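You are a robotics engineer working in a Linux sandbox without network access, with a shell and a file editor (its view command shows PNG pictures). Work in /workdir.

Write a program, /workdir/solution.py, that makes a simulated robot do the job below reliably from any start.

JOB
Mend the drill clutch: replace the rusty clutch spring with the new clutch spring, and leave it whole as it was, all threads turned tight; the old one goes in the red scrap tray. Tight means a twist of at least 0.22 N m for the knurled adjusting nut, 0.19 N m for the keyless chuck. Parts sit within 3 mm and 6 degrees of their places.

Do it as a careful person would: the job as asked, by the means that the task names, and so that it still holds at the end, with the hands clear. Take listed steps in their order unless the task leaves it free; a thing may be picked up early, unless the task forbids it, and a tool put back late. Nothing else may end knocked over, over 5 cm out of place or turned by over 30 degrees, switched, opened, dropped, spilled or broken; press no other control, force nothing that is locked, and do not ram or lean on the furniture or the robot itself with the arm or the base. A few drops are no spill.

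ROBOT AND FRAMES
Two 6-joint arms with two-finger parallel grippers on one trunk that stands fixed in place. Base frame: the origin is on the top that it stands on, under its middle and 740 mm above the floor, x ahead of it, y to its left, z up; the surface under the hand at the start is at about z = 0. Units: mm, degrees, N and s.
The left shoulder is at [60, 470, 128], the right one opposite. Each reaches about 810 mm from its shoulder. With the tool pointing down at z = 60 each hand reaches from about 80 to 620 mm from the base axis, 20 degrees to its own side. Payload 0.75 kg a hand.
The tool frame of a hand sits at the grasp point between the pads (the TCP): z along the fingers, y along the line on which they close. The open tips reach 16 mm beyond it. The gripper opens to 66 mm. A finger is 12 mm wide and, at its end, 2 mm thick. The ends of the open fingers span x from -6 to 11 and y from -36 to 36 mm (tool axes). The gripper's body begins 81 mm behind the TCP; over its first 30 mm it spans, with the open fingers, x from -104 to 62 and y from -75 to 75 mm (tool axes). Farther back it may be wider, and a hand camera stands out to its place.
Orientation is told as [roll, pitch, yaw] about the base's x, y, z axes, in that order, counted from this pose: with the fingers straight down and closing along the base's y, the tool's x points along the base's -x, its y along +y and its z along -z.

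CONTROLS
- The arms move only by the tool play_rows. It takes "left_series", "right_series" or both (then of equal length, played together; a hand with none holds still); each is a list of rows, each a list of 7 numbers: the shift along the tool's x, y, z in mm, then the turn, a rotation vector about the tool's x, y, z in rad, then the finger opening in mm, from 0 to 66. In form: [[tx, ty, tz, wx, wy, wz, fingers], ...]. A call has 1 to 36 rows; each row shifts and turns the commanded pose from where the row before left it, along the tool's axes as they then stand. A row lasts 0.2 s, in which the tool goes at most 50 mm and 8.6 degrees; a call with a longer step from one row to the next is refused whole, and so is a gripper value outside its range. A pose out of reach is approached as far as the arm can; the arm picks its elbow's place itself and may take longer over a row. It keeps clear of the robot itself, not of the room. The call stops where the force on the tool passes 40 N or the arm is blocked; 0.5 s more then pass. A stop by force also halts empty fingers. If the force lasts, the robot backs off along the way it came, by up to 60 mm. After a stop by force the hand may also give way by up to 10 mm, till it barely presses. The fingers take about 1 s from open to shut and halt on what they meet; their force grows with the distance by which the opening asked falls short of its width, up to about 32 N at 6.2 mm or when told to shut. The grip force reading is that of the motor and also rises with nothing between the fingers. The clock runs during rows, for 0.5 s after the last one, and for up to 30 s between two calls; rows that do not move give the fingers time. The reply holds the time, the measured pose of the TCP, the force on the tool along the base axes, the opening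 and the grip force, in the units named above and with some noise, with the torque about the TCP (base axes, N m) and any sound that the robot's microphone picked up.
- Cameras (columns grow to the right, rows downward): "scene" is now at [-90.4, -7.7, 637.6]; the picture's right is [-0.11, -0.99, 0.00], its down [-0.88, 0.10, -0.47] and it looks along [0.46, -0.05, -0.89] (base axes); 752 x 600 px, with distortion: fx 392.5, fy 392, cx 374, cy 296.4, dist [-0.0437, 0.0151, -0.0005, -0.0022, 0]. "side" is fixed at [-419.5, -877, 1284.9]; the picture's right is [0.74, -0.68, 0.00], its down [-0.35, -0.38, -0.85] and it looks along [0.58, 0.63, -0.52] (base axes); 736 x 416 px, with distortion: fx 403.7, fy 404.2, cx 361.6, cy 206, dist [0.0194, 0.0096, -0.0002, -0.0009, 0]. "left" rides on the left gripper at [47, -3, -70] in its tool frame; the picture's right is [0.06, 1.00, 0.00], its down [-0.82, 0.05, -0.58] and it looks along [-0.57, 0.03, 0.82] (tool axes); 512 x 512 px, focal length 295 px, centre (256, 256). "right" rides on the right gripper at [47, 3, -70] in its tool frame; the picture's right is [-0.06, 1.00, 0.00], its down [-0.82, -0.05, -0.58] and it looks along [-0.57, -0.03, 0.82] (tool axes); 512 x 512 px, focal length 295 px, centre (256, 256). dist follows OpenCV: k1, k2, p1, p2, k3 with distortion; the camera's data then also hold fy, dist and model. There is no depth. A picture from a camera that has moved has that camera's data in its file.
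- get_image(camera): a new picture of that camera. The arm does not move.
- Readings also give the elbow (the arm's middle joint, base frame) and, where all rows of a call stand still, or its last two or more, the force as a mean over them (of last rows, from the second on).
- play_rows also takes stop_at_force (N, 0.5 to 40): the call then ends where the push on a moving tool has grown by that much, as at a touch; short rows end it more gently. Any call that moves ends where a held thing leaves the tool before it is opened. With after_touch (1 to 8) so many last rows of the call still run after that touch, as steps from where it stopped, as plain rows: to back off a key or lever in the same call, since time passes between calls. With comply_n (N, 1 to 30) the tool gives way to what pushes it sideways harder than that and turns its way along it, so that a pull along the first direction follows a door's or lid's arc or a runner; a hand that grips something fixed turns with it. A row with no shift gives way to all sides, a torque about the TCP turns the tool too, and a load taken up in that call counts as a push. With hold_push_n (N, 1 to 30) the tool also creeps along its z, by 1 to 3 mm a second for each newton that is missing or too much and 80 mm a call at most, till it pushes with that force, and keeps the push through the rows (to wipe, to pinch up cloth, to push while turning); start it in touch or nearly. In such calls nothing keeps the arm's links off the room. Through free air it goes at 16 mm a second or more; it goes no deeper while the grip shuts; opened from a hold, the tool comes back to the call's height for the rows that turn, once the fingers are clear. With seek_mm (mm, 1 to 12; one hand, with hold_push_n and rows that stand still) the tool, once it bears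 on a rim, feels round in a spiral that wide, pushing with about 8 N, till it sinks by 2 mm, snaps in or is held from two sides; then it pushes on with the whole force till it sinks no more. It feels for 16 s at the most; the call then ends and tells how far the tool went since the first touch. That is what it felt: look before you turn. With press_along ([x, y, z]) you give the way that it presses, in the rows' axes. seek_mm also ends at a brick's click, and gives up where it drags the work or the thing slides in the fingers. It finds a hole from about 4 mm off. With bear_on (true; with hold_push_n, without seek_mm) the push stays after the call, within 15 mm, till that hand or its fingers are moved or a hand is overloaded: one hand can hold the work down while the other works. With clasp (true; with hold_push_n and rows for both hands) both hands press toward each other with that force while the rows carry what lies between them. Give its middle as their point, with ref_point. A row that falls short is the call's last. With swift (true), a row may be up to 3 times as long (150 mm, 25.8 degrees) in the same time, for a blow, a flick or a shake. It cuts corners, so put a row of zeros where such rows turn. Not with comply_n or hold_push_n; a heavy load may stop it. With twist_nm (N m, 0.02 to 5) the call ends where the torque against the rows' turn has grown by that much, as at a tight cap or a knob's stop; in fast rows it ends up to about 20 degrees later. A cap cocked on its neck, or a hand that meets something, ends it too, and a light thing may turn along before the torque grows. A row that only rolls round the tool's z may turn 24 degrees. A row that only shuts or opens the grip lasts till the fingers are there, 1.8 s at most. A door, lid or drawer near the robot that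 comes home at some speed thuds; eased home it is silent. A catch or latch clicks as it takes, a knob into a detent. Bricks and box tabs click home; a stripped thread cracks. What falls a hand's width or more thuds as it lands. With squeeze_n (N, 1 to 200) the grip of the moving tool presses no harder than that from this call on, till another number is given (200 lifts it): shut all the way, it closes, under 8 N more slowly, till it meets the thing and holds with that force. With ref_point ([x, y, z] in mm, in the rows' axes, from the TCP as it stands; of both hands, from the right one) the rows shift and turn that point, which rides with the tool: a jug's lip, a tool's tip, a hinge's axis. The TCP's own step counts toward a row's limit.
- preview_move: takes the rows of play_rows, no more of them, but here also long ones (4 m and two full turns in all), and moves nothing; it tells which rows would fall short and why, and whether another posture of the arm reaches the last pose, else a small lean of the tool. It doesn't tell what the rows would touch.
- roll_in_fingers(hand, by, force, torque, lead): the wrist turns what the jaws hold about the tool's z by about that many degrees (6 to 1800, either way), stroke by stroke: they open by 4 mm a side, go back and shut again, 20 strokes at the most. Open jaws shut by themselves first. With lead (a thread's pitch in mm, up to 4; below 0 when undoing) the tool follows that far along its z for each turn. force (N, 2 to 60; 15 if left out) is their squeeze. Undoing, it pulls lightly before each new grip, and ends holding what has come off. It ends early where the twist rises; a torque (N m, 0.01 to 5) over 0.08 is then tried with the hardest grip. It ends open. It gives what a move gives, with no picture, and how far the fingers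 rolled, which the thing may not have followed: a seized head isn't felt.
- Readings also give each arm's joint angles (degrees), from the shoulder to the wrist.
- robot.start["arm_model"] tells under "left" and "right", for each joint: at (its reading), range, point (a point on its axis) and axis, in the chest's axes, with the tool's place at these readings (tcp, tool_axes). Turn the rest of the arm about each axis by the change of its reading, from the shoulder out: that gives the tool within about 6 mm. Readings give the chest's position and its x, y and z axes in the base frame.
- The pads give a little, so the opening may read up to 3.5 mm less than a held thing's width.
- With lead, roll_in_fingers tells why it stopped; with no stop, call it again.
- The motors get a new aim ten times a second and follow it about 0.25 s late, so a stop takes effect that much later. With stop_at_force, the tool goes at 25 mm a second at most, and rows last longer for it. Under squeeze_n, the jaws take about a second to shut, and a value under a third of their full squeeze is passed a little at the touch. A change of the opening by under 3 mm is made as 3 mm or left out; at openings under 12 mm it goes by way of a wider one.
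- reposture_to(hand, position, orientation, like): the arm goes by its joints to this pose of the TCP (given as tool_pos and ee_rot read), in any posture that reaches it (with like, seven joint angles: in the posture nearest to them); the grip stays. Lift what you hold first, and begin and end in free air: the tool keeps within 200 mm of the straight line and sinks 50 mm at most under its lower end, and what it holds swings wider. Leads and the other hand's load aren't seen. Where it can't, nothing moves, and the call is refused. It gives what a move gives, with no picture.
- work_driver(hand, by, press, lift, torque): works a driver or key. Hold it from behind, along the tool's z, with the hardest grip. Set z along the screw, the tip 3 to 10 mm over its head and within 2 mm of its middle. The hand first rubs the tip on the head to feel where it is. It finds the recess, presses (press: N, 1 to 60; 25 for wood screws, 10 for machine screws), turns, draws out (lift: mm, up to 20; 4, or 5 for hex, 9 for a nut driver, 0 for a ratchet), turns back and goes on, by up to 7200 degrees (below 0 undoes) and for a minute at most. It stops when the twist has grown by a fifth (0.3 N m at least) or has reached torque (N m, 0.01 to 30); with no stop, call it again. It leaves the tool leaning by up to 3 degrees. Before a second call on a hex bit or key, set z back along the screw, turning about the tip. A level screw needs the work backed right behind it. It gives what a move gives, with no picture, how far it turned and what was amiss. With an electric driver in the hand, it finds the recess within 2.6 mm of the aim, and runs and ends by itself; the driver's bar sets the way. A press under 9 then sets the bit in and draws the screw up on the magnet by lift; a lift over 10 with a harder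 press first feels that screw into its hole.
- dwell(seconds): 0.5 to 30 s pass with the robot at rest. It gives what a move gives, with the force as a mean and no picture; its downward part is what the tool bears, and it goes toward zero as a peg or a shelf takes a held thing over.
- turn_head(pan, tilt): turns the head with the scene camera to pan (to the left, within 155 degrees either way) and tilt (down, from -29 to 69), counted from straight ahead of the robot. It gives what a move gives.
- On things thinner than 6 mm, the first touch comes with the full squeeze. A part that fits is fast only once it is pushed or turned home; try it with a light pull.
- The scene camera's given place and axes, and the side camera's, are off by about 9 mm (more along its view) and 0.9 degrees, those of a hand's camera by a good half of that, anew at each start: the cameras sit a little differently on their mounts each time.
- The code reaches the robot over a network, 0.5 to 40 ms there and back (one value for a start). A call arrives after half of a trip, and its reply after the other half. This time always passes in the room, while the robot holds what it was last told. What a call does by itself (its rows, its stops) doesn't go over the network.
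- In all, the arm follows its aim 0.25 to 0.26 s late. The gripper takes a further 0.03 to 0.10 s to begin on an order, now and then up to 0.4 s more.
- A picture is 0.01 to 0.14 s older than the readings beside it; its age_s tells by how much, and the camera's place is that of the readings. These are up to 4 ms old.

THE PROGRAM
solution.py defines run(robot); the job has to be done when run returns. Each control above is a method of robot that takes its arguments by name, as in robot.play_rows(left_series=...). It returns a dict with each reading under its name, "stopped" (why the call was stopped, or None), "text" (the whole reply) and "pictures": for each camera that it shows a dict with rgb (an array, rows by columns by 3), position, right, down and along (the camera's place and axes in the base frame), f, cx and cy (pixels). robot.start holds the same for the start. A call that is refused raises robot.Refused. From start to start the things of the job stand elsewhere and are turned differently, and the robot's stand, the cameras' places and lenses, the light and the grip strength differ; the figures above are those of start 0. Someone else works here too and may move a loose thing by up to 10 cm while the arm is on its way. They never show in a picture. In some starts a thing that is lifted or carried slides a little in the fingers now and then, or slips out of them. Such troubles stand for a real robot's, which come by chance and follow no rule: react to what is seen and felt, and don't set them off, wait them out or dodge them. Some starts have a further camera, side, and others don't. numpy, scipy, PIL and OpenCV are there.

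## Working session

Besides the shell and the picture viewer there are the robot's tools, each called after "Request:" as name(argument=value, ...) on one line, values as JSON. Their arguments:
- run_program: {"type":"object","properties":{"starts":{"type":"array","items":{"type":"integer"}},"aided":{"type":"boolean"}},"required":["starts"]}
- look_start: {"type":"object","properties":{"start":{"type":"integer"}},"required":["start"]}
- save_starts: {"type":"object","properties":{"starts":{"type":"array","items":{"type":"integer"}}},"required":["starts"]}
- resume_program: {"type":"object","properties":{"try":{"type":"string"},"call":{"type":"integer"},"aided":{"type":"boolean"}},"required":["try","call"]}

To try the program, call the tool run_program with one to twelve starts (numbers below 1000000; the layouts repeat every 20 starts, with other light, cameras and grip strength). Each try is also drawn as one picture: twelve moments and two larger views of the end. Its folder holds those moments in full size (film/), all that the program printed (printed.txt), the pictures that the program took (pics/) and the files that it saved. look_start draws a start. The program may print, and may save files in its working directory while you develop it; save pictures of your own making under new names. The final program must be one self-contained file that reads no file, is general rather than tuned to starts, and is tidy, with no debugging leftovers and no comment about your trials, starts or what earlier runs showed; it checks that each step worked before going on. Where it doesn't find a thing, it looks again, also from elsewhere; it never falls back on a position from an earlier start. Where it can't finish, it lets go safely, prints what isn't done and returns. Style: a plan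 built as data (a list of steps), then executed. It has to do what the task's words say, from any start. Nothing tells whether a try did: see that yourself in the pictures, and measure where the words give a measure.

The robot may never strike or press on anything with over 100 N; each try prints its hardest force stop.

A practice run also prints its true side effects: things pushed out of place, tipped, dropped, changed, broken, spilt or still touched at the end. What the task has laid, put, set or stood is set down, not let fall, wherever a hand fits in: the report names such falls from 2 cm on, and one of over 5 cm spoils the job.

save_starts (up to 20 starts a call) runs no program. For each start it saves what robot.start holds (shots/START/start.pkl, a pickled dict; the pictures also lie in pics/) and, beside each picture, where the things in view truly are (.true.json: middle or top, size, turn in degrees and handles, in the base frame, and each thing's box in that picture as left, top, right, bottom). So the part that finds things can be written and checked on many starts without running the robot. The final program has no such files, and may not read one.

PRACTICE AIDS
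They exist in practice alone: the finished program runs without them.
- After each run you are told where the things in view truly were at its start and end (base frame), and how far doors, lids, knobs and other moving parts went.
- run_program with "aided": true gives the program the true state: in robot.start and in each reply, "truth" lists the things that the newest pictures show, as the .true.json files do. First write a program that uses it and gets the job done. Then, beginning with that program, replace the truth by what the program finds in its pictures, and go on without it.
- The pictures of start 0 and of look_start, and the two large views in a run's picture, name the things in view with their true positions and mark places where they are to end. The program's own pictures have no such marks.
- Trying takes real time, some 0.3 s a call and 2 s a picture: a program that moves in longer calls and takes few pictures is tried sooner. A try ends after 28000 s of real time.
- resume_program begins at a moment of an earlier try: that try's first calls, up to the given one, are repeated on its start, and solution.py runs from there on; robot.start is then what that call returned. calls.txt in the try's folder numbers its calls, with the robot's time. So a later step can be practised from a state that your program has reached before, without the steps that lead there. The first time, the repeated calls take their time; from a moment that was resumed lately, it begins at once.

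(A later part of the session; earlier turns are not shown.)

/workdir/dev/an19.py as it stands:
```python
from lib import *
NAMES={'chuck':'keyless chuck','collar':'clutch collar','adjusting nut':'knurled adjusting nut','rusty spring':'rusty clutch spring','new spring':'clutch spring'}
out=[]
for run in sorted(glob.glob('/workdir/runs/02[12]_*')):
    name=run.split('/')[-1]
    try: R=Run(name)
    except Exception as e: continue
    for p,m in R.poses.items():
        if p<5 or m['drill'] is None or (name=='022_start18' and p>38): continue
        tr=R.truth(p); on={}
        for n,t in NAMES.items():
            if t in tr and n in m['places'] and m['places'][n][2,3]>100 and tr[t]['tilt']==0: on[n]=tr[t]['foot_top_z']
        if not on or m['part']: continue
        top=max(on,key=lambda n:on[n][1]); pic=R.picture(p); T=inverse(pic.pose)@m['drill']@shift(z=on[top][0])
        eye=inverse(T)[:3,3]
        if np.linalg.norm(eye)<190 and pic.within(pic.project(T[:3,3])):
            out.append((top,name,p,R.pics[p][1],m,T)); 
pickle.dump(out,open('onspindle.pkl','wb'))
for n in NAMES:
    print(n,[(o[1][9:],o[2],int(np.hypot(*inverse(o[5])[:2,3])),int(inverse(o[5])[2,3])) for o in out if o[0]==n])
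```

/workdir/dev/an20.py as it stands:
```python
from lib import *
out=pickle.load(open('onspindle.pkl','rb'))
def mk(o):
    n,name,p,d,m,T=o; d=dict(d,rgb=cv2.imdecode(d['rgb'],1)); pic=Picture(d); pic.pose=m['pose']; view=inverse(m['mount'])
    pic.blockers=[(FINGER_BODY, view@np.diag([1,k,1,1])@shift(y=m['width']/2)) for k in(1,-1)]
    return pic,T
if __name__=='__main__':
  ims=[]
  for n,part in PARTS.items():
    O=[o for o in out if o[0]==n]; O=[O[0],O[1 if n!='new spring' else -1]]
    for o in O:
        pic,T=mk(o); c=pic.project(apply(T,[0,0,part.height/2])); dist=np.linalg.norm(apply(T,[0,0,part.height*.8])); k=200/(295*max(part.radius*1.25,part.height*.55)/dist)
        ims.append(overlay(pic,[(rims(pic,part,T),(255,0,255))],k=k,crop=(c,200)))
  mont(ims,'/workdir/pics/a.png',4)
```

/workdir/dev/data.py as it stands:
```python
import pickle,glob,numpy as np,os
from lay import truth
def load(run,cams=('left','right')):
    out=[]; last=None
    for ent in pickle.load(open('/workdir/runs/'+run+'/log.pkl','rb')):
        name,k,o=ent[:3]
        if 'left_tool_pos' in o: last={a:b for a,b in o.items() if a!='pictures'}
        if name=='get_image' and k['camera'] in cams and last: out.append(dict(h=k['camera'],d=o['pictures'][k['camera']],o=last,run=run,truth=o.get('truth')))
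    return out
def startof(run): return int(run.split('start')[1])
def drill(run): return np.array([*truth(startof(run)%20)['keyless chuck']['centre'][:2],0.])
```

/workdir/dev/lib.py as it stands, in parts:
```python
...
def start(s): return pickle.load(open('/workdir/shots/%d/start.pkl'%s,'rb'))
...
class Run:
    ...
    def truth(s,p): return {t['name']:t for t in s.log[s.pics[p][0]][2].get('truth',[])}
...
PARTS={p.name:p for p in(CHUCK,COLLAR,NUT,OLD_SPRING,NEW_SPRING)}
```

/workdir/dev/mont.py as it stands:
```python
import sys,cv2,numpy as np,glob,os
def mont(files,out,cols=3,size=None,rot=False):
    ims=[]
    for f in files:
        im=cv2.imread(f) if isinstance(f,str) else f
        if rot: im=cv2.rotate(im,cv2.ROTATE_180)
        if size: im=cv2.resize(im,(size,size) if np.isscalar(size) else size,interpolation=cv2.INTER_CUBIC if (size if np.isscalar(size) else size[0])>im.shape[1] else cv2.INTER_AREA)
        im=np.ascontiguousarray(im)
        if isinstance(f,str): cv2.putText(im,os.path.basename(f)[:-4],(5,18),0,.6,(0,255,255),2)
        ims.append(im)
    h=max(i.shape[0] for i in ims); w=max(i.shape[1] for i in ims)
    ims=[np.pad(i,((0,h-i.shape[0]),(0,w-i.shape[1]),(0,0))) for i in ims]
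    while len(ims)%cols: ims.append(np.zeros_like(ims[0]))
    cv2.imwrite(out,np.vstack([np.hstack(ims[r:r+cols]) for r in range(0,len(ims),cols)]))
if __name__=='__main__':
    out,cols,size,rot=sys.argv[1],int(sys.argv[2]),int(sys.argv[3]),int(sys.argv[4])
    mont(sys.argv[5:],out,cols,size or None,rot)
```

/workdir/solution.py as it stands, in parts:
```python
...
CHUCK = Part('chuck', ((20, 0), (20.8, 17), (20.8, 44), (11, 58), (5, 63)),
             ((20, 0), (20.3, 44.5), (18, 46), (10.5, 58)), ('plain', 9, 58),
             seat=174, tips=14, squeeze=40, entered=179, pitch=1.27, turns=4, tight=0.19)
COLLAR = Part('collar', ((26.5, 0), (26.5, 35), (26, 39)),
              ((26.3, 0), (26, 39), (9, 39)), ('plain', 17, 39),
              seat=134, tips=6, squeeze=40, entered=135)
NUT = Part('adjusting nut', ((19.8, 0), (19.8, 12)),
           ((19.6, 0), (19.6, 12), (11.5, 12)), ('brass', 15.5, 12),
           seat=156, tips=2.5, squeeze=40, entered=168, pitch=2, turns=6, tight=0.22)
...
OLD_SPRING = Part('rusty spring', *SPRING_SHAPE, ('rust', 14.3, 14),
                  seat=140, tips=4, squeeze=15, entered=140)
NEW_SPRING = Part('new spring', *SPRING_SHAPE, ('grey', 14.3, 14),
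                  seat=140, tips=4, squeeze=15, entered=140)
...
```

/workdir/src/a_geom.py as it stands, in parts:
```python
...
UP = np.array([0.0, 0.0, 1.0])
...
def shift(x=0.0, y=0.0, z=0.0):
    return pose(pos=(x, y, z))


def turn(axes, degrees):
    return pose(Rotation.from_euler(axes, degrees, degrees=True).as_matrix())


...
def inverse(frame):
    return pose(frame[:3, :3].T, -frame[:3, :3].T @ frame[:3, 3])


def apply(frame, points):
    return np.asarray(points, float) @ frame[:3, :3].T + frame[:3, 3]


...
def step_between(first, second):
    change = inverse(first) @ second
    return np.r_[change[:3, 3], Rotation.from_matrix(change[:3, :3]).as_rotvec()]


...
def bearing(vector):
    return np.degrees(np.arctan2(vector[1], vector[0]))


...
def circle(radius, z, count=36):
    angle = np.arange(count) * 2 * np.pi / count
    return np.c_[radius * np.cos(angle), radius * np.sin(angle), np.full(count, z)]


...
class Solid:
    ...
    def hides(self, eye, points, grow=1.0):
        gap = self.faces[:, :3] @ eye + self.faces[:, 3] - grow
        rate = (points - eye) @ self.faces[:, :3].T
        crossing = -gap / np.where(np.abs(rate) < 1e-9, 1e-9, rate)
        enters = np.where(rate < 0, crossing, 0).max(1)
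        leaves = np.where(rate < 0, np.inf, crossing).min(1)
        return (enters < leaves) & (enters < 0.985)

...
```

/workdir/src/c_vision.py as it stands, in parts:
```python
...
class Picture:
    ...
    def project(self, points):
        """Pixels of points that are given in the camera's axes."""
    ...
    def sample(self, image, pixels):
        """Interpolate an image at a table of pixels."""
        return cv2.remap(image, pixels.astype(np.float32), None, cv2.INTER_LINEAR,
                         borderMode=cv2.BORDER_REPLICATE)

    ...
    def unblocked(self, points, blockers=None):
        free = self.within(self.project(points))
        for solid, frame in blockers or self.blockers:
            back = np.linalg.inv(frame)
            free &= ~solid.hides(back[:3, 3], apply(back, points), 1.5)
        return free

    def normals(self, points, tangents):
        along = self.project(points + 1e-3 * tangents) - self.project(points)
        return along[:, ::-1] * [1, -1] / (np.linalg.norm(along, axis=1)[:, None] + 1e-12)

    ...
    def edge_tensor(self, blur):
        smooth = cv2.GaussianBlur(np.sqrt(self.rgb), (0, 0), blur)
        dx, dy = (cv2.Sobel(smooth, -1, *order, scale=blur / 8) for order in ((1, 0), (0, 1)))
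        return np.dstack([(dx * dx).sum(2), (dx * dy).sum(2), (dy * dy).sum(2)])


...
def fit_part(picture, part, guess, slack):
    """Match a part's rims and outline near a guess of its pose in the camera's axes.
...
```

```bash
cd /workdir/dev; cat > an22.py <<'EOF'
from an20 import *
import lib
# per-run height bias from the nut, then (r, z) edge maps
bias={}
for o in out:
    if o[0]=='adjusting nut':
        pic,T=mk(o); q,f=fit_part(pic,NUT,T,(3,3,6,0)); bias.setdefault(o[1],[]).append((inverse(T)@f)[:3,3]*[0,0,1])
bias={k:np.mean(v,0) for k,v in bias.items()}; print(bias)
ims=[]
for n,part in PARTS.items():
    rs=np.arange(4,part.radius+2,.2); zs=np.arange(-3,part.height+3,.3); M=np.zeros((len(zs),len(rs))); C=np.zeros_like(M)
    for o in out:
        if o[0]!=n: continue
        pic,T=mk(o); T=T@shift(*(bias[o[1]]+[0,0,.2])); eye=inverse(T)[:3,3]; ten=pic.edge_tensor(.9)
        for i,z in enumerate(zs):
            P=np.vstack([circle(r,z,48) for r in rs]); Q=apply(T,P); N=pic.normals(Q,np.cross(UP,P)@T[:3,:3].T); nx,ny=N.T
            e=pic.sample(ten,pic.project(Q)[None])[0]
            s=np.maximum(np.sqrt(np.abs((e*np.c_[nx*nx,2*nx*ny,ny*ny]).sum(1)))-np.sqrt(np.abs((e*np.c_[ny*ny,-2*nx*ny,nx*nx]).sum(1))),0); s=s/(s+.4)
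            ok=~part.body.hides(eye,P,-2.0)&pic.unblocked(Q)
            M[i]+=(s*ok).reshape(-1,48).sum(1); C[i]+=ok.reshape(-1,48).sum(1)
    M=M/(C+60)
    from scipy.ndimage import maximum_filter
    pk=np.argwhere((M==maximum_filter(M,7))&(M>.4)); print(n,sorted([(round(float(M[i,j]),2),round(float(rs[j]),1),round(float(zs[i]),1)) for i,j in pk],reverse=True)[:9])
EOF
python3 an22.py
```

```text
{'022_start0': array([ 0.  ,  0.  , -2.86]), '022_start1': array([ 0.  ,  0.  , -0.99]), '022_start13': array([ 0. ,  0. , -0.6]), '022_start18': array([ 0.  ,  0.  , -2.48]), '022_start6': array([ 0.  ,  0.  , -1.72]), '022_start8': array([ 0.  ,  0.  , -1.64])}
chuck [(0.67, 19.0, 45.6), (0.55, 18.2, 43.2), (0.49, 11.0, 57.9)]
collar [(0.56, 25.6, 39.6), (0.52, 26.8, 4.2), (0.5, 8.0, 38.7), (0.46, 26.0, -1.2), (0.43, 8.0, 36.0)]
adjusting nut [(0.59, 19.4, 12.3), (0.55, 11.8, 10.5), (0.52, 10.2, 8.7), (0.51, 17.4, 6.0), (0.48, 12.6, 12.6), (0.47, 20.0, 0.9), (0.44, 6.8, 14.4), (0.41, 21.2, -3.0), (0.41, 9.6, 14.1)]
rusty spring [(0.58, 16.0, 3.9), (0.57, 17.8, -0.0), (0.55, 17.8, -3.0), (0.46, 12.6, 17.7), (0.46, 11.6, 15.3), (0.42, 14.2, 17.7), (0.41, 13.2, 11.7), (0.4, 13.0, 12.9)]
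new spring [(0.45, 16.0, 2.7), (0.41, 17.8, 0.3), (0.41, 17.8, -1.8)]
```

```bash
cd /workdir/dev; cat > an23.py <<'EOF'
from an20 import *
from an19 import NAMES
bias={'022_start0':-2.7,'022_start1':-.8,'022_start13':-.5,'022_start18':-2.3,'022_start6':-1.5,'022_start8':-1.5}
held=[]
for name in bias:
    R=Run(name); d0=R.truth(0).get('keyless chuck') or [t for t in R.start['truth'] if t['name']=='keyless chuck'][0]; c=np.array(d0['centre'])*[1,1,0]
    for p,m in R.poses.items():
        if m['part'] and NAMES[m['part']] in R.truth(p):
            t=R.truth(p)[NAMES[m['part']]]; x=np.array(t['centre'])-c
            if np.hypot(*x[:2])<12 and t['tilt']<=2:
                h={'chuck':63.4,'collar':39,'adjusting nut':12}.get(m['part'],16)
                held.append((m['part'],name,p,R.pics[p][1],m,inverse(m['pose'])@m['drill']@shift(x[0],x[1],x[2]-h/2)))
pickle.dump(held,open('held.pkl','wb'))
EOF
python3 an23.py >/dev/null; cat > an24.py <<'EOF'
from an20 import *
import dataclasses
bias={'022_start0':-2.7,'022_start1':-.8,'022_start13':-.5,'022_start18':-2.3,'022_start6':-1.5,'022_start8':-1.5}
held=pickle.load(open('held.pkl','rb'))
def ev(part,**k):
    part=dataclasses.replace(part,**k); s=''
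    for kind,S,slack in ('on',out,(2,2,8,0)),('held',held,(4,.6,6,4)):
        r=[]
        for o in S:
            if o[0]!=part.name: continue
            pic,T=mk(o); T=T@shift(z=bias[o[1]]); eye=inverse(T)[:3,3]
            if eye[2]>115: continue
            F=T@turn('z',bearing(-eye)); q,f=fit_part(pic,part,F,slack if kind=='on' else (4,2,6,4)); e=step_between(F,f); r.append([q,*e[:3],np.degrees(e[4])])
        r=np.array(r); s+=' %s n%d %s ± %s'%(kind,len(r),r.mean(0).round(2),r.std(0).round(1)[1:])
    print(part.name[:6],k.get('rims'),'\n    ',s,flush=True)
if __name__=='__main__':
  if sys.argv[1]=='a':
    ev(CHUCK); ev(CHUCK,rims=((20,0),(19,45.5),(11,58)))
    ev(CHUCK,rims=((20,0),(20.5,45),(19,45.5),(11,58)))
    ev(CHUCK,rims=((20,0),(20.5,44.5),(19,45),(11,57.5)))
    ev(COLLAR); ev(COLLAR,rims=((26.3,0),(25.7,39.3),(8,39)))
    ev(NUT); ev(NUT,rims=((19.7,0),(19.4,12),(12.3,12)))
  else:
    for S in OLD_SPRING,NEW_SPRING:
        ev(S); ev(S,rims=((15.8,2),(15.8,14),(12.6,14))); ev(S,rims=((15.8,2),(15.6,13),(12.8,13))); ev(S,rims=((15.8,2),(12.8,2),(15.8,13.5),(12.8,13.5))); ev(S,rims=((15.8,2),(12.8,2),(15.8,14.5),(12.8,14.5)))
EOF
(python3 an24.py a > /tmp/a.txt & python3 an24.py b > /tmp/b.txt; wait); cat /tmp/a.txt /tmp/b.txt
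```

```text
chuck None 
      on n18 [ 0.47 -1.42  0.04  0.95  0.  ] ± [0.2 0.2 0.4 0. ] held n8 [ 0.49 -1.18  0.03  1.21  0.17] ± [0.4 0.3 0.4 0.6]
chuck ((20, 0), (19, 45.5), (11, 58)) 
      on n18 [ 0.58 -0.13  0.01  0.02  0.  ] ± [0.2 0.2 0.3 0. ] held n8 [ 0.59 -1.03  0.03 -0.04  1.58] ± [0.6 0.3 0.4 0.7]
chuck ((20, 0), (20.5, 45), (19, 45.5), (11, 58)) 
      on n18 [ 0.56 -0.08  0.01  0.06  0.  ] ± [0.2 0.2 0.3 0. ] held n8 [ 0.54 -0.99  0.01 -0.04  1.67] ± [0.5 0.3 0.4 0.6]
chuck ((20, 0), (20.5, 44.5), (19, 45), (11, 57.5)) 
      on n18 [ 0.55 -0.02  0.    0.49  0.  ] ± [0.3 0.2 0.3 0. ] held n8 [ 0.54 -1.09  0.03  0.35  1.83] ± [0.7 0.3 0.5 0.8]
collar None 
      on n14 [0.54 0.28 0.11 0.4  0.  ] ± [0.2 0.3 0.3 0. ] held n8 [ 0.61 -0.04  0.17 -0.01  0.18] ± [0.4 0.3 0.3 0.5]
collar ((26.3, 0), (25.7, 39.3), (8, 39)) 
      on n14 [ 0.59 -0.16  0.08  0.42  0.  ] ± [0.3 0.2 0.4 0. ] held n8 [ 0.54  0.06 -0.    0.23 -1.17] ± [0.4 0.3 0.4 0.5]
adjust None 
      on n18 [ 0.61  0.03  0.03 -0.2   0.  ] ± [0.3 0.1 0.3 0. ] held n8 [ 0.64  0.36  0.09 -0.75 -0.25] ± [0.7 0.5 0.8 1.1]
adjust ((19.7, 0), (19.4, 12), (12.3, 12)) 
      on n18 [ 0.57 -0.3  -0.01  0.86  0.  ] ± [0.3 0.3 0.7 0. ] held n8 [ 0.64 -0.18  0.13  0.94  1.09] ± [0.5 0.5 0.6 0.9]
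rusty  None 
      on n5 [ 0.46 -0.03  0.12  0.85  0.  ] ± [0.1 0.2 0.8 0. ] held n5 [ 0.5   0.53  0.47 -1.02 -1.39] ± [0.4 0.4 0.6 0.9]
rusty  ((15.8, 2), (15.8, 14), (12.6, 14)) 
      on n5 [ 0.47 -0.09  0.2   0.99  0.  ] ± [0.2 0.1 0.9 0. ] held n5 [ 0.51  0.71  0.47 -0.87 -2.35] ± [0.3 0.4 0.6 0.9]
rusty  ((15.8, 2), (15.6, 13), (12.8, 13)) 
      on n5 [ 0.64 -2.71 -0.38 -2.    0.  ] ± [0.3 0.6 0.6 0. ] held n5 [ 0.5   0.02  0.09 -0.11  6.19] ± [0.9 0.8 2.4 2.1]
rusty  ((15.8, 2), (12.8, 2), (15.8, 13.5), (12.8, 13.5)) 
      on n5 [ 0.47 -0.09  0.11  1.12  0.  ] ± [0.2 0.2 0.5 0. ] held n5 [ 0.51  0.75  0.43 -0.85 -1.73] ± [0.3 0.3 0.6 1.1]
rusty  ((15.8, 2), (12.8, 2), (15.8, 14.5), (12.8, 14.5)) 
      on n5 [0.47 0.1  0.17 0.5  0.  ] ± [0.2 0.1 0.8 0. ] held n5 [ 0.5   0.87  0.47 -1.82 -1.99] ± [0.1 0.3 0.4 0.7]
new sp None 
      on n5 [ 0.52  0.15 -0.12 -0.26  0.  ] ± [1.  0.3 4.1 0. ] held n7 [ 0.59  1.34  0.24 -1.32 -2.27] ± [0.9 0.2 1.9 2.3]
new sp ((15.8, 2), (15.8, 14), (12.6, 14)) 
      on n5 [ 0.52  0.08 -0.17 -0.83  0.  ] ± [1.1 0.3 3.8 0. ] held n7 [ 0.59  1.18  0.23 -1.8  -1.33] ± [0.8 0.3 1.5 1.4]
new sp ((15.8, 2), (15.6, 13), (12.8, 13)) 
      on n5 [ 0.65 -1.27  0.02 -1.23  0.  ] ± [1.2 0.6 3.9 0. ] held n7 [ 0.67  2.54  0.22 -1.92  0.49] ± [1.4 0.5 1.  2.6]
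new sp ((15.8, 2), (12.8, 2), (15.8, 13.5), (12.8, 13.5)) 
      on n5 [ 0.55  0.15 -0.1  -0.64  0.  ] ± [0.9 0.4 3.8 0. ] held n7 [ 0.62  1.46  0.38 -2.01 -0.82] ± [1.  0.5 2.7 1.9]
new sp ((15.8, 2), (12.8, 2), (15.8, 14.5), (12.8, 14.5)) 
      on n5 [ 0.52  0.09 -0.08 -0.85  0.  ] ± [1.1 0.3 4.2 0. ] held n7 [ 0.59  1.57  0.21 -1.97 -2.82] ± [0.9 0.2 1.9 1.8]
```

```bash
cd /workdir; ls; ls src dev; wc -l src/*; cat src/a_geom.py src/b_models.py
```

```text
dev
pics
runs
shots
solution.py
src
start0
dev:
P.pkl
P2.pkl
an1.py
an10.py
an11.py
an12.py
an13.py
an14.py
an15.py
an16.py
an17.py
an18.py
an19.py
an2.py
an20.py
an21.py
an22.py
an23.py
an24.py
an3.py
an4.py
an5.py
an6.py
an7.py
an8.py
an9.py
ba.py
base0.py
base1.py
build.py
cache.py
cal0.pkl
data.py
ed.py
fb.py
finger.pkl
fits.pkl
fits2.pkl
fr.py
fr_022_start0.pkl
fr_022_start1.pkl
fr_022_start13.pkl
fr_022_start18.pkl
fr_022_start6.pkl
fr_022_start8.pkl
harness.py
held.pkl
kin.py
lay.py
lib.py
ls0.py
mont.py
n.sh
onspindle.pkl
pick.py
replay.py
side.py
t1.py
t2.py
v.py
vis0.py
vis1.py
vis2.py
x1.py

src:
a_geom.py
b_models.py
c_vision.py
d_arm.py
e_cell.py
f_job.py
  162 src/a_geom.py
   95 src/b_models.py
  254 src/c_vision.py
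  329 src/d_arm.py
  221 src/e_cell.py
  402 src/f_job.py
 1463 total
"""Replace the clutch spring of a drill that stands clamped with its chuck upward.

The drill's plate and clamps are the landmark: every hand picture that shows them refines a
model of that arm and its camera. Lengths are in mm, joint angles in degrees, and poses are
4 x 4 matrices in the base frame.
"""
from dataclasses import dataclass
from itertools import product

import cv2
import numpy as np
from scipy.spatial import ConvexHull, cKDTree
from scipy.spatial.transform import Rotation


class Failure(Exception):
    """A step cannot be finished."""


class Mishap(Failure):
    """A step went wrong in a way that a new attempt may mend."""


# ---------------------------------------------------------------- geometry

UP = np.array([0.0, 0.0, 1.0])
FINGERS_DOWN = np.diag([-1.0, 1.0, -1.0])


def pose(rot=np.eye(3), pos=(0, 0, 0)):
    out = np.eye(4)
    out[:3, :3], out[:3, 3] = rot, pos
    return out


def shift(x=0.0, y=0.0, z=0.0):
    return pose(pos=(x, y, z))


def turn(axes, degrees):
    return pose(Rotation.from_euler(axes, degrees, degrees=True).as_matrix())


def from_axes(axes, pos):
    return pose(Rotation.from_matrix(np.transpose(axes)).as_matrix(), pos)


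def inverse(frame):
    return pose(frame[:3, :3].T, -frame[:3, :3].T @ frame[:3, 3])


def apply(frame, points):
    return np.asarray(points, float) @ frame[:3, :3].T + frame[:3, 3]


def motion(step):
    """The pose for a shift followed by a rotation vector."""
    return pose(Rotation.from_rotvec(step[3:]).as_matrix(), step[:3])


def step_between(first, second):
    change = inverse(first) @ second
    return np.r_[change[:3, 3], Rotation.from_matrix(change[:3, :3]).as_rotvec()]


def adjoint(frame):
    rot = frame[:3, :3]
    return np.block([[rot, np.cross(frame[:3, 3], rot.T).T], [np.zeros((3, 3)), rot]])


def bearing(vector):
    return np.degrees(np.arctan2(vector[1], vector[0]))


def heading(frame):
    """The direction of a frame about the vertical, taken from its y axis."""
    return bearing(frame[:3, 1]) - 90


def tilt(frame):
    return np.degrees(np.arccos(min(1.0, abs(frame[2, 2]))))


def wrap(degrees):
    return (degrees + 180) % 360 - 180


def apart(first, second):
    """The horizontal distance between points."""
    return np.linalg.norm((first - second)[..., :2], axis=-1)


def at_height(point, z):
    return np.r_[point[:2], z]


def ramp(value, zero, one):
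    return np.clip((value - zero) / (one - zero), 0, 1)


def grid(*ranges):
    return np.array(list(product(*ranges)), float)


def circle(radius, z, count=36):
    angle = np.arange(count) * 2 * np.pi / count
    return np.c_[radius * np.cos(angle), radius * np.sin(angle), np.full(count, z)]


def lathe(*profile):
    return np.vstack([circle(radius, z) for radius, z in profile])


def block(xs, ys, zs, corner=0.0):
    """The vertices of a box with rounded upright edges and a chamfered top."""
    angles = np.radians(np.add.outer([0, 90, 180, 270], [0, 30, 60, 90])).ravel()
    rays = np.c_[np.cos(angles), np.sin(angles)]
    (x0, x1), (y0, y1) = np.add(xs, [corner, -corner]), np.add(ys, [corner, -corner])
    centres = np.repeat([[x1, y1], [x0, y1], [x0, y0], [x1, y0]], 4, axis=0)
    levels = (zs[0], corner), (zs[1] - 1, corner), (zs[1], corner - 1)
    return np.vstack([np.c_[centres + radius * rays, np.full(16, z)] for z, radius in levels])


class Solid:
    """A convex body, with the colours on both sides of its outline if that is to be traced."""

    def __init__(self, vertices, colours=None):
        self.vertices, self.colours = np.asarray(vertices, float), colours
        self.faces = np.unique(ConvexHull(self.vertices).equations.round(4), axis=0)

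    def hides(self, eye, points, grow=1.0):
        gap = self.faces[:, :3] @ eye + self.faces[:, 3] - grow
        rate = (points - eye) @ self.faces[:, :3].T
        crossing = -gap / np.where(np.abs(rate) < 1e-9, 1e-9, rate)
        enters = np.where(rate < 0, crossing, 0).max(1)
        leaves = np.where(rate < 0, np.inf, crossing).min(1)
        return (enters < leaves) & (enters < 0.985)

    def covers(self, points, grow):
        """Whether points lie under the body or near that, as seen from above."""
        sides = ConvexHull(self.vertices[:, :2]).equations
        return (points[:, :2] @ sides[:, :2].T + sides[:, 2]).max(1) < grow

    def outline(self, eye, spacing):
        """Points and tangents on the silhouette, the given angle apart as seen from the eye."""
        rays = self.vertices - eye
        rays /= np.linalg.norm(rays, axis=1)[:, None]
        ahead = rays.mean(0) / np.linalg.norm(rays.mean(0))
        across = np.cross(ahead, np.eye(3)[np.abs(ahead).argmin()])
        flat = np.c_[rays @ across, rays @ np.cross(ahead, across)]
        flat /= np.maximum(rays @ ahead, 0.02)[:, None]
        first = cv2.convexHull((1000 * flat).astype(np.float32), returnPoints=False).ravel()
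        second = np.roll(first, -1)
        lengths = np.linalg.norm(rays[first] - rays[second], axis=1)
        starts = np.r_[0, np.cumsum(lengths)]
        along = np.arange(spacing / 2, starts[-1], spacing)
        side = np.searchsorted(starts, along) - 1
        tangents = self.vertices[second[side]] - self.vertices[first[side]]
        share = (along - starts[side]) / lengths[side]
        return self.vertices[first[side]] + tangents * share[:, None], tangents


# ---------------------------------------------------------------- what the things look like

# The drill's own frame has its origin on the bench under the spindle, and x along the handle.
DRILL = [
    Solid(block((-57.2, 193.4), (-70.2, 70.2), (0, 9.8), 4.9), ('grey', 'green')),
    Solid(block((-21.6, 21.6), (37.5, 50.9), (9.8, 91.7), 1.5), ('blue', 'not blue')),
    Solid(block((-21.6, 21.6), (-50.9, -37.5), (9.8, 91.7), 1.5), ('blue', 'not blue')),
    Solid(lathe((26, 15), (31, 60), (31.5, 110), (26, 134))),
    Solid(lathe((26.5, 134), (26.5, 173), (21, 219), (12, 232), (5, 237))),
    Solid(block((20, 146), (-19, 19), (40, 92), 3)),
    Solid(block((30, 58), (-8, 8), (90, 112), 3)),
    Solid(block((141, 176), (-34, 34), (10, 122), 8)),
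]
SPINDLE_TOP = 183.0
EDGE_BIAS = {'grey': 0.5, 'blue': 0.3, 'plain': 0.0}

# Marks are groups of points and the colour that a picture should show there.
DRILL_MARKS = [
    ('red', grid([158], [-18, 18], [75, 105])),
    ('red', grid([-12, 12], [0], [95, 112])),
    ('blue', grid([-10, 10], [-44, 44], [60, 84])),
    ('grey', grid([-44, 45, 90, 135, 180], [-58, 58], [10])),
    ('green', np.r_[grid([-45, 20, 90, 180], [-88, 88], [0]), grid([-75, 212], [-50, 50], [0])]),
    ('plain', grid([0], [0], [155, 175, 200, 222])),
]


@dataclass(eq=False)
class Tray:
    name: str
    colour: str
    size: tuple

    def __post_init__(self):
        x, y, z = np.divide(self.size, [2, 2, 1])
        level = (z + TRAY_FLOOR) / 2
        self.body = Solid(block((-x, x), (-y, y), (0, z), 2))
        self.marks = [
            (self.colour, grid([10 - x, 0, x - 10], [10 - y, 0, y - 10], [level])),
            ('not ' + self.colour, np.r_[grid([-x - 15, x + 15], [10 - y, 0, y - 10], [level]),
                                         grid([10 - x, 0, x - 10], [-y - 15, y + 15], [level])]),
            ('green', grid([-x - 18, x + 18], [-y - 18, y + 18], [0])),
        ]


TRAY_FLOOR = 4.0
SCRAP_TRAY = Tray('scrap tray', 'red', (110, 130, 25))
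SPARES_TRAY = Tray('spares tray', 'blue', (90, 110, 12))

# One finger's silhouette in the tool frame, with y counted from its pad.
FINGER = np.array([[-19.75, 5.1, -35], [-1.14, -0.09, 16], [9.16, 0.11, 16], [14.6, 16, -15]])
FINGER_BODY = Solid([*FINGER[1:3], [-33, 8.7, -70], [23, 41, -64], [-36, 70, -70], [23, 70, -70]])
OPEN_HAND = np.r_[grid([-104, -50, 10, 70], [-75, -25, 25, 75], [-70, -120]),
                  grid([-25, 20], [-62, 62], [-35]), grid([-10, 14], [-48, 48], [-10]),
                  grid([-30, 4, 34], [-36, 0, 36], [16])]


@dataclass(eq=False)
class Part:
    """A round part, described upright with its foot at the origin."""
    name: str
    profile: tuple      # (radius, z) of its outside
    rims: tuple         # (radius, z) of the circles that show as edges
    face: tuple         # colour, radius and z of a band on its top
    seat: float         # z of its foot when the drill is whole
    tips: float         # z of the fingertips on it in a grip
    squeeze: float
    entered: float = 0  # z of its foot when it lies loose on the spindle
    pitch: float = 0
    turns: float = 0
    tight: float = 0

    def __post_init__(self):
        self.body = Solid(lathe(*self.profile))
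        self.radius, self.height = np.max(self.profile, axis=0)
        self.marks = [(self.face[0], circle(*self.face[1:], 16)),
                      ('coloured', circle(self.radius + 4 + self.height / 6, self.height / 2, 16))]


CHUCK = Part('chuck', ((20, 0), (20.8, 17), (20.8, 44), (11, 58), (5, 63)),
             ((20, 0), (20.3, 44.5), (18, 46), (10.5, 58)), ('plain', 9, 58),
             seat=174, tips=14, squeeze=40, entered=179, pitch=1.27, turns=4, tight=0.19)
COLLAR = Part('collar', ((26.5, 0), (26.5, 35), (26, 39)),
              ((26.3, 0), (26, 39), (9, 39)), ('plain', 17, 39),
              seat=134, tips=6, squeeze=40, entered=135)
NUT = Part('adjusting nut', ((19.8, 0), (19.8, 12)),
           ((19.6, 0), (19.6, 12), (11.5, 12)), ('brass', 15.5, 12),
           seat=156, tips=2.5, squeeze=40, entered=168, pitch=2, turns=6, tight=0.22)
SPRING_SHAPE = ((16, 0), (16, 15)), ((15.5, 1), (15.8, 14), (12.8, 14))
OLD_SPRING = Part('rusty spring', *SPRING_SHAPE, ('rust', 14.3, 14),
                  seat=140, tips=4, squeeze=15, entered=140)
NEW_SPRING = Part('new spring', *SPRING_SHAPE, ('grey', 14.3, 14),
                  seat=140, tips=4, squeeze=15, entered=140)
```

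```bash
cd /workdir; cat src/c_vision.py
```

```text
# ---------------------------------------------------------------- pictures

GOOD_MATCH = 0.3


class Picture:
    """A picture with its colours balanced on the green mat and sorted into classes."""

    def __init__(self, data):
        rgb = np.asarray(data['rgb'], np.float32).copy()
        red, green, blue = rgb[::3, ::3].reshape(-1, 3).T
        mat = (green > 1.5 * red) & (green > 1.08 * blue) & (green > 45)
        if mat.sum() > 500:
            rgb *= np.float32([54, 110, 88]) / np.median(np.c_[red, green, blue][mat], axis=0)
        red, green, blue = cv2.split(cv2.GaussianBlur(rgb, (0, 0), 0.7))
        cool, bluish = (green - red) / (green + red + 12), (blue - green) / (blue + green + 12)
        plain = ramp(np.abs(cool), 0.2, 0.13) * ramp(np.abs(bluish), 0.16, 0.1)
        classes = {
            'green': ramp(cool, 0.13, 0.2) * ramp(bluish, 0.02, -0.03),
            'blue': ramp(bluish, 0.09, 0.16) * ramp(cool, 0.05, 0.12),
            'red': ramp(cool, -0.28, -0.38),
            'brass': ramp(bluish, -0.2, -0.3) * ramp(cool, -0.3, -0.22),
            'rust': ramp(cool, -0.12, -0.18) * ramp(cool, -0.46, -0.38),
            'plain': plain,
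            'grey': plain * ramp((red + green + blue) / 3, 60, 80),
        }
        classes['coloured'] = np.max([classes[name] for name in ('green', 'blue', 'red')], axis=0)
        self.classes = {**classes, **{'not ' + name: 1 - c for name, c in classes.items()}}
        self.rgb, self.cool = rgb, cool
        self.size = np.array(rgb.shape[1::-1])
        self.focal = np.array([data['f'], data.get('fy', data['f'])], float)
        self.centre = np.array([data['cx'], data['cy']]) - 0.5
        self.distortion = data.get('dist')
        self.pose = from_axes([data['right'], data['down'], data['along']], data['position'])
        self.blockers = []  # solids in front of the scene, each with its pose in camera axes
        self.clear = np.ones(rgb.shape[:2], bool)

    def project(self, points):
        """Pixels of points that are given in the camera's axes."""
        flat = np.clip(points[..., :2] / np.maximum(points[..., 2:], 1e-3), -3, 3)
        if self.distortion is not None:
            k1, k2, p1, p2 = self.distortion[:4]
            x, y = flat[..., :1], flat[..., 1:]
            r2 = np.minimum(x * x + y * y, 2)
            flat = (flat * (1 + k1 * r2 + k2 * r2 * r2 + 2 * p1 * y + 2 * p2 * x)
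                    + r2 * np.array([p2, p1]))
        return self.centre + self.focal * flat

    def within(self, pixels):
        return ((pixels > 3) & (pixels < self.size - 4)).all(-1)

    def sample(self, image, pixels):
        """Interpolate an image at a table of pixels."""
        return cv2.remap(image, pixels.astype(np.float32), None, cv2.INTER_LINEAR,
                         borderMode=cv2.BORDER_REPLICATE)

    def share(self, colour, points):
        """How far each group of points in the base frame shows a colour; unseen ones add doubt."""
        pixels = self.project(apply(inverse(self.pose), points))
        x, y = np.moveaxis(np.clip(pixels.round().astype(int), 0, self.size - 1), -1, 0)
        seen = self.within(pixels) & self.clear[y, x]
        return np.average(np.where(seen, self.classes[colour][y, x], 0.3), axis=-1,
                          weights=np.where(seen, 1, 0.25))

    def mask(self, blockers):
        """Rule out the pixels that these solids cover."""
        pixels = grid(*(np.arange(2, length, 4) for length in self.size))
        far = 1000 * np.c_[(pixels - self.centre) / self.focal, np.ones(len(pixels))]
        coarse = self.unblocked(far, blockers).reshape(self.size[0] // 4, -1).T
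        self.clear &= coarse.repeat(4, axis=0).repeat(4, axis=1)

    def unblocked(self, points, blockers=None):
        free = self.within(self.project(points))
        for solid, frame in blockers or self.blockers:
            back = np.linalg.inv(frame)
            free &= ~solid.hides(back[:3, 3], apply(back, points), 1.5)
        return free

    def normals(self, points, tangents):
        along = self.project(points + 1e-3 * tangents) - self.project(points)
        return along[:, ::-1] * [1, -1] / (np.linalg.norm(along, axis=1)[:, None] + 1e-12)

    def trace(self, pixels, normals, colours, reach):
        """Find the border of two colours along each normal; tell where, and whether it is."""
        offsets = np.arange(-reach - 4, reach + 5)
        lines = pixels[:, None] + normals[:, None] * offsets[:, None]
        inner, outer = (self.sample(self.classes[colour], lines) for colour in colours)
        gate = ((inner[:, :-8] + inner[:, 1:-7] + inner[:, 2:-6])
                * (outer[:, 6:-2] + outer[:, 7:-1] + outer[:, 8:]) / 9)
        shades = self.sample(self.rgb, lines)
        jump = np.linalg.norm(shades[:, 5:-3] - shades[:, 3:-5], axis=2)
        jump /= jump.max(1, keepdims=True) + 1e-6
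        merit = (gate > 0.6) * (gate + 0.5 * jump) * (1 - 0.3 * np.abs(offsets[4:-4]) / reach)
        found = pixels + normals * offsets[4:-4][merit.argmax(1)][:, None]
        image = 100 * self.cool if colours[0] == 'grey' else self.rgb
        for _ in range(2):
            lines = found[:, None] + normals[:, None] * np.arange(-3.5, 3.6, 0.5)[:, None]
            shades = np.atleast_3d(self.sample(image, lines))
            shades = shades - shades[:, :3].mean(1, keepdims=True)
            span = shades[:, -3:].mean(1, keepdims=True)
            crossed = np.clip((shades * span).sum(2) / ((span * span).sum(2) + 1e-6), 0, 1)
            found = found + normals * 0.5 * (0.5 - crossed[:, 2:-2]).sum(1, keepdims=True)
        return found - normals * EDGE_BIAS[colours[0]], (merit.max(1) > 0) & self.within(found)

    def edge_tensor(self, blur):
        smooth = cv2.GaussianBlur(np.sqrt(self.rgb), (0, 0), blur)
        dx, dy = (cv2.Sobel(smooth, -1, *order, scale=blur / 8) for order in ((1, 0), (0, 1)))
        return np.dstack([(dx * dx).sum(2), (dx * dy).sum(2), (dy * dy).sum(2)])


def search(picture, marks, places, yaws=(0,)):
    """The score and pose of the best among these places and yaws for a thing's marks."""
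    best = 0.0, None
    for yaw in yaws:
        scores = np.mean([picture.share(colour, places[:, None] + apply(turn('z', yaw), points))
                          for colour, points in marks], axis=0)
        if best[1] is None or scores.max() > best[0]:
            top = places[scores.argmax()]
            alike = (scores > scores.max() - 0.01) & (apart(places, top) < 20)
            best = scores.max(), shift(*places[alike].mean(0)) @ turn('z', yaw)
    return best


def places_near(centre, reach, spacing):
    offsets = np.arange(-reach, reach + spacing / 2, spacing)
    return centre + grid(offsets, offsets, [0])


def fit_tray(picture, tray, place):
    """Refine a tray's place by the colours on both sides of its outline; returns score and pose."""
    def attempt(turned, reach, margin):
        eye = apply(inverse(turned), picture.pose[:3, 3])
        points, runs = tray.body.outline(eye, 12 / np.linalg.norm(eye))
        out = np.cross(runs, points - eye)
        out *= margin * np.sign((out * points).sum(1))[:, None] / np.linalg.norm(out, axis=1)[:, None]
        marks = [(tray.colour, points - out), ('not ' + tray.colour, points + out)]
        return search(picture, marks, places_near(turned[:3, 3], reach, margin), [heading(turned)])

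    for reach, margin, swings in (42, 6, range(0, 180, 10)), (6, 3, range(-6, 7, 2)):
        score, place = max((attempt(place @ turn('z', swing), reach, margin) for swing in swings),
                           key=lambda result: result[0])
    return score, place


def drill_curves(picture, camera):
    """The visible outlines of the plate and clamps for a camera in the drill's frame."""
    eye = camera[:3, 3]
    for solid in DRILL:
        if solid.colours:
            points, tangents = solid.outline(eye, 4 / picture.focal[0])
            seen = picture.unblocked(apply(inverse(camera), points))
            for other in DRILL:
                if other is not solid:
                    seen &= ~other.hides(eye, points)
            yield points[seen], tangents[seen], solid.colours


def finger_curves(opening):
    """The outlines of both fingers in the tool frame."""
    shares = np.linspace(0, 0.95, 30), np.linspace(0.2, 0.8, 5), np.linspace(0.08, 1, 22)
    for side in 1, -1:
        corners = (FINGER + [0, opening / 2, 0]) * [1, side, 1]
        for start, run, share in zip(corners, np.diff(corners, axis=0), shares):
            tangents = np.tile(run * side, (len(share), 1))
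            yield start + run * share[:, None], tangents, ('plain', 'coloured')


@dataclass
class Fix:
    """A measured camera pose, its information matrix, and the edge points behind it."""
    camera: np.ndarray
    information: np.ndarray
    support: int
    expected: int


def fit_camera(picture, curves, guess, reaches, spread=(15, 0.1)):
    """Move the camera from a guess till the curves for that camera lie on their edges."""
    prior = np.diag(np.repeat(spread, 3) ** -2.0)
    camera = guess
    for reach in reaches:
        matches, expected = [], 0
        for points, tangents, colours in curves(camera):
            if len(points):
                local = apply(inverse(camera), points)
                normals = picture.normals(local, tangents @ camera[:3, :3])
                found, good = picture.trace(picture.project(local), normals, colours, reach)
                matches.append(np.c_[points, found, normals][good])
                expected += len(points)
        if sum(map(len, matches)) < 12:
            return Fix(guess, np.zeros((6, 6)), 0, expected)
        points, found, normals = np.split(np.vstack(matches), [3, 5], axis=1)
        for sweep in range(5):
            local = apply(inverse(camera), points)
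            miss = ((picture.project(local) - found) * normals).sum(1)
            slope = np.c_[normals, -(normals * local[:, :2]).sum(1) / local[:, 2]]
            slope *= picture.focal[0] / local[:, 2:]
            jacobian = -np.c_[slope, np.cross(local, slope)]
            weight = (1 + (miss / max(0.6, reach / (2 + sweep))) ** 2) ** -2 * 40 / (1 + reach ** 2)
            information = jacobian.T @ (jacobian * weight[:, None])
            pull = jacobian.T @ (weight * miss) + prior @ step_between(guess, camera)
            camera = camera @ motion(-np.linalg.solve(information + prior, pull))
    return Fix(camera, information, int((np.abs(miss) < 1).sum()), expected)


def fit_camera_widely(picture, curves, guess, swing):
    """Fit from several guesses, turned by up to swing (rad), and keep the best supported."""
    turns = (0, 0), (swing, 0), (-swing, 0), (0, swing), (0, -swing)
    return max((fit_camera(picture, curves, guess @ motion(np.r_[0, 0, 0, by, 0]),
                           (24, 16, 10, 6, 4, 3)) for by in turns), key=lambda fix: fix.support)


def fit_part(picture, part, guess, slack):
    """Match a part's rims and outline near a guess of its pose in the camera's axes.

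    slack limits the search along the part's x, y and z, and in degrees about its y.
    Returns the mean edge strength (0 to 1) and the pose.
    """
    slack = np.array(slack, float)
    pixel = np.linalg.norm(guess[:3, 3]) / picture.focal[0]
    best, reach, quality = np.zeros(4), slack, 0.0
    for blur in 2.4, 1.4, 0.9:
        placed = guess @ shift(*best[:3]) @ turn('y', best[3])
        eye = inverse(placed)[:3, 3]
        points = np.vstack([circle(radius, z, 48) for radius, z in part.rims])
        tangents = np.cross(UP, points)
        seen = ~part.body.hides(eye, points, -0.7)
        flanks, runs = part.body.outline(eye, 0.02)
        steep = np.abs(runs[:, 2]) > 5
        points, tangents = np.r_[points[seen], flanks[steep]], np.r_[tangents[seen], runs[steep]]
        seen = picture.unblocked(apply(placed, points))
        if seen.sum() < 20:
            return 0.0, guess
        points = points[seen]
        nx, ny = picture.normals(apply(placed, points), tangents[seen] @ placed[:3, :3].T).T
        across, along = np.c_[nx * nx, 2 * nx * ny, ny * ny], np.c_[ny * ny, -2 * nx * ny, nx * nx]
        spacing = blur ** 1.5 * pixel * np.array([0.8, 0.8, 1.2, 2.5])
        counts = np.minimum(np.ceil(reach / spacing), 20)
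        trials = best + grid(*(np.arange(-n, n + 1) for n in counts)) * reach / np.maximum(counts, 1)
        tensor, scores = picture.edge_tensor(blur), []
        for batch in np.array_split(trials, len(trials) // 1000 + 1):
            rots = Rotation.from_rotvec(np.radians(batch[:, 3:]) * [0, 1, 0]).as_matrix()
            moved = points @ rots.transpose(0, 2, 1) + batch[:, None, :3]
            edges = picture.sample(tensor, picture.project(apply(guess, moved)))
            strong, weak = (np.sqrt(np.abs((edges * way).sum(2))) for way in (across, along))
            strength = np.maximum(strong - weak, 0)
            scores.append((strength / (strength + 0.4)).mean(1))
        scores = np.concatenate(scores)
        favoured = scores - 0.01 * ((trials / np.maximum(slack, 1)) ** 2).sum(1)
        best, quality = trials[favoured.argmax()], scores[favoured.argmax()]
        reach = np.minimum(slack, 1.3 * spacing)
    return quality, guess @ shift(*best[:3]) @ turn('y', best[3])
```

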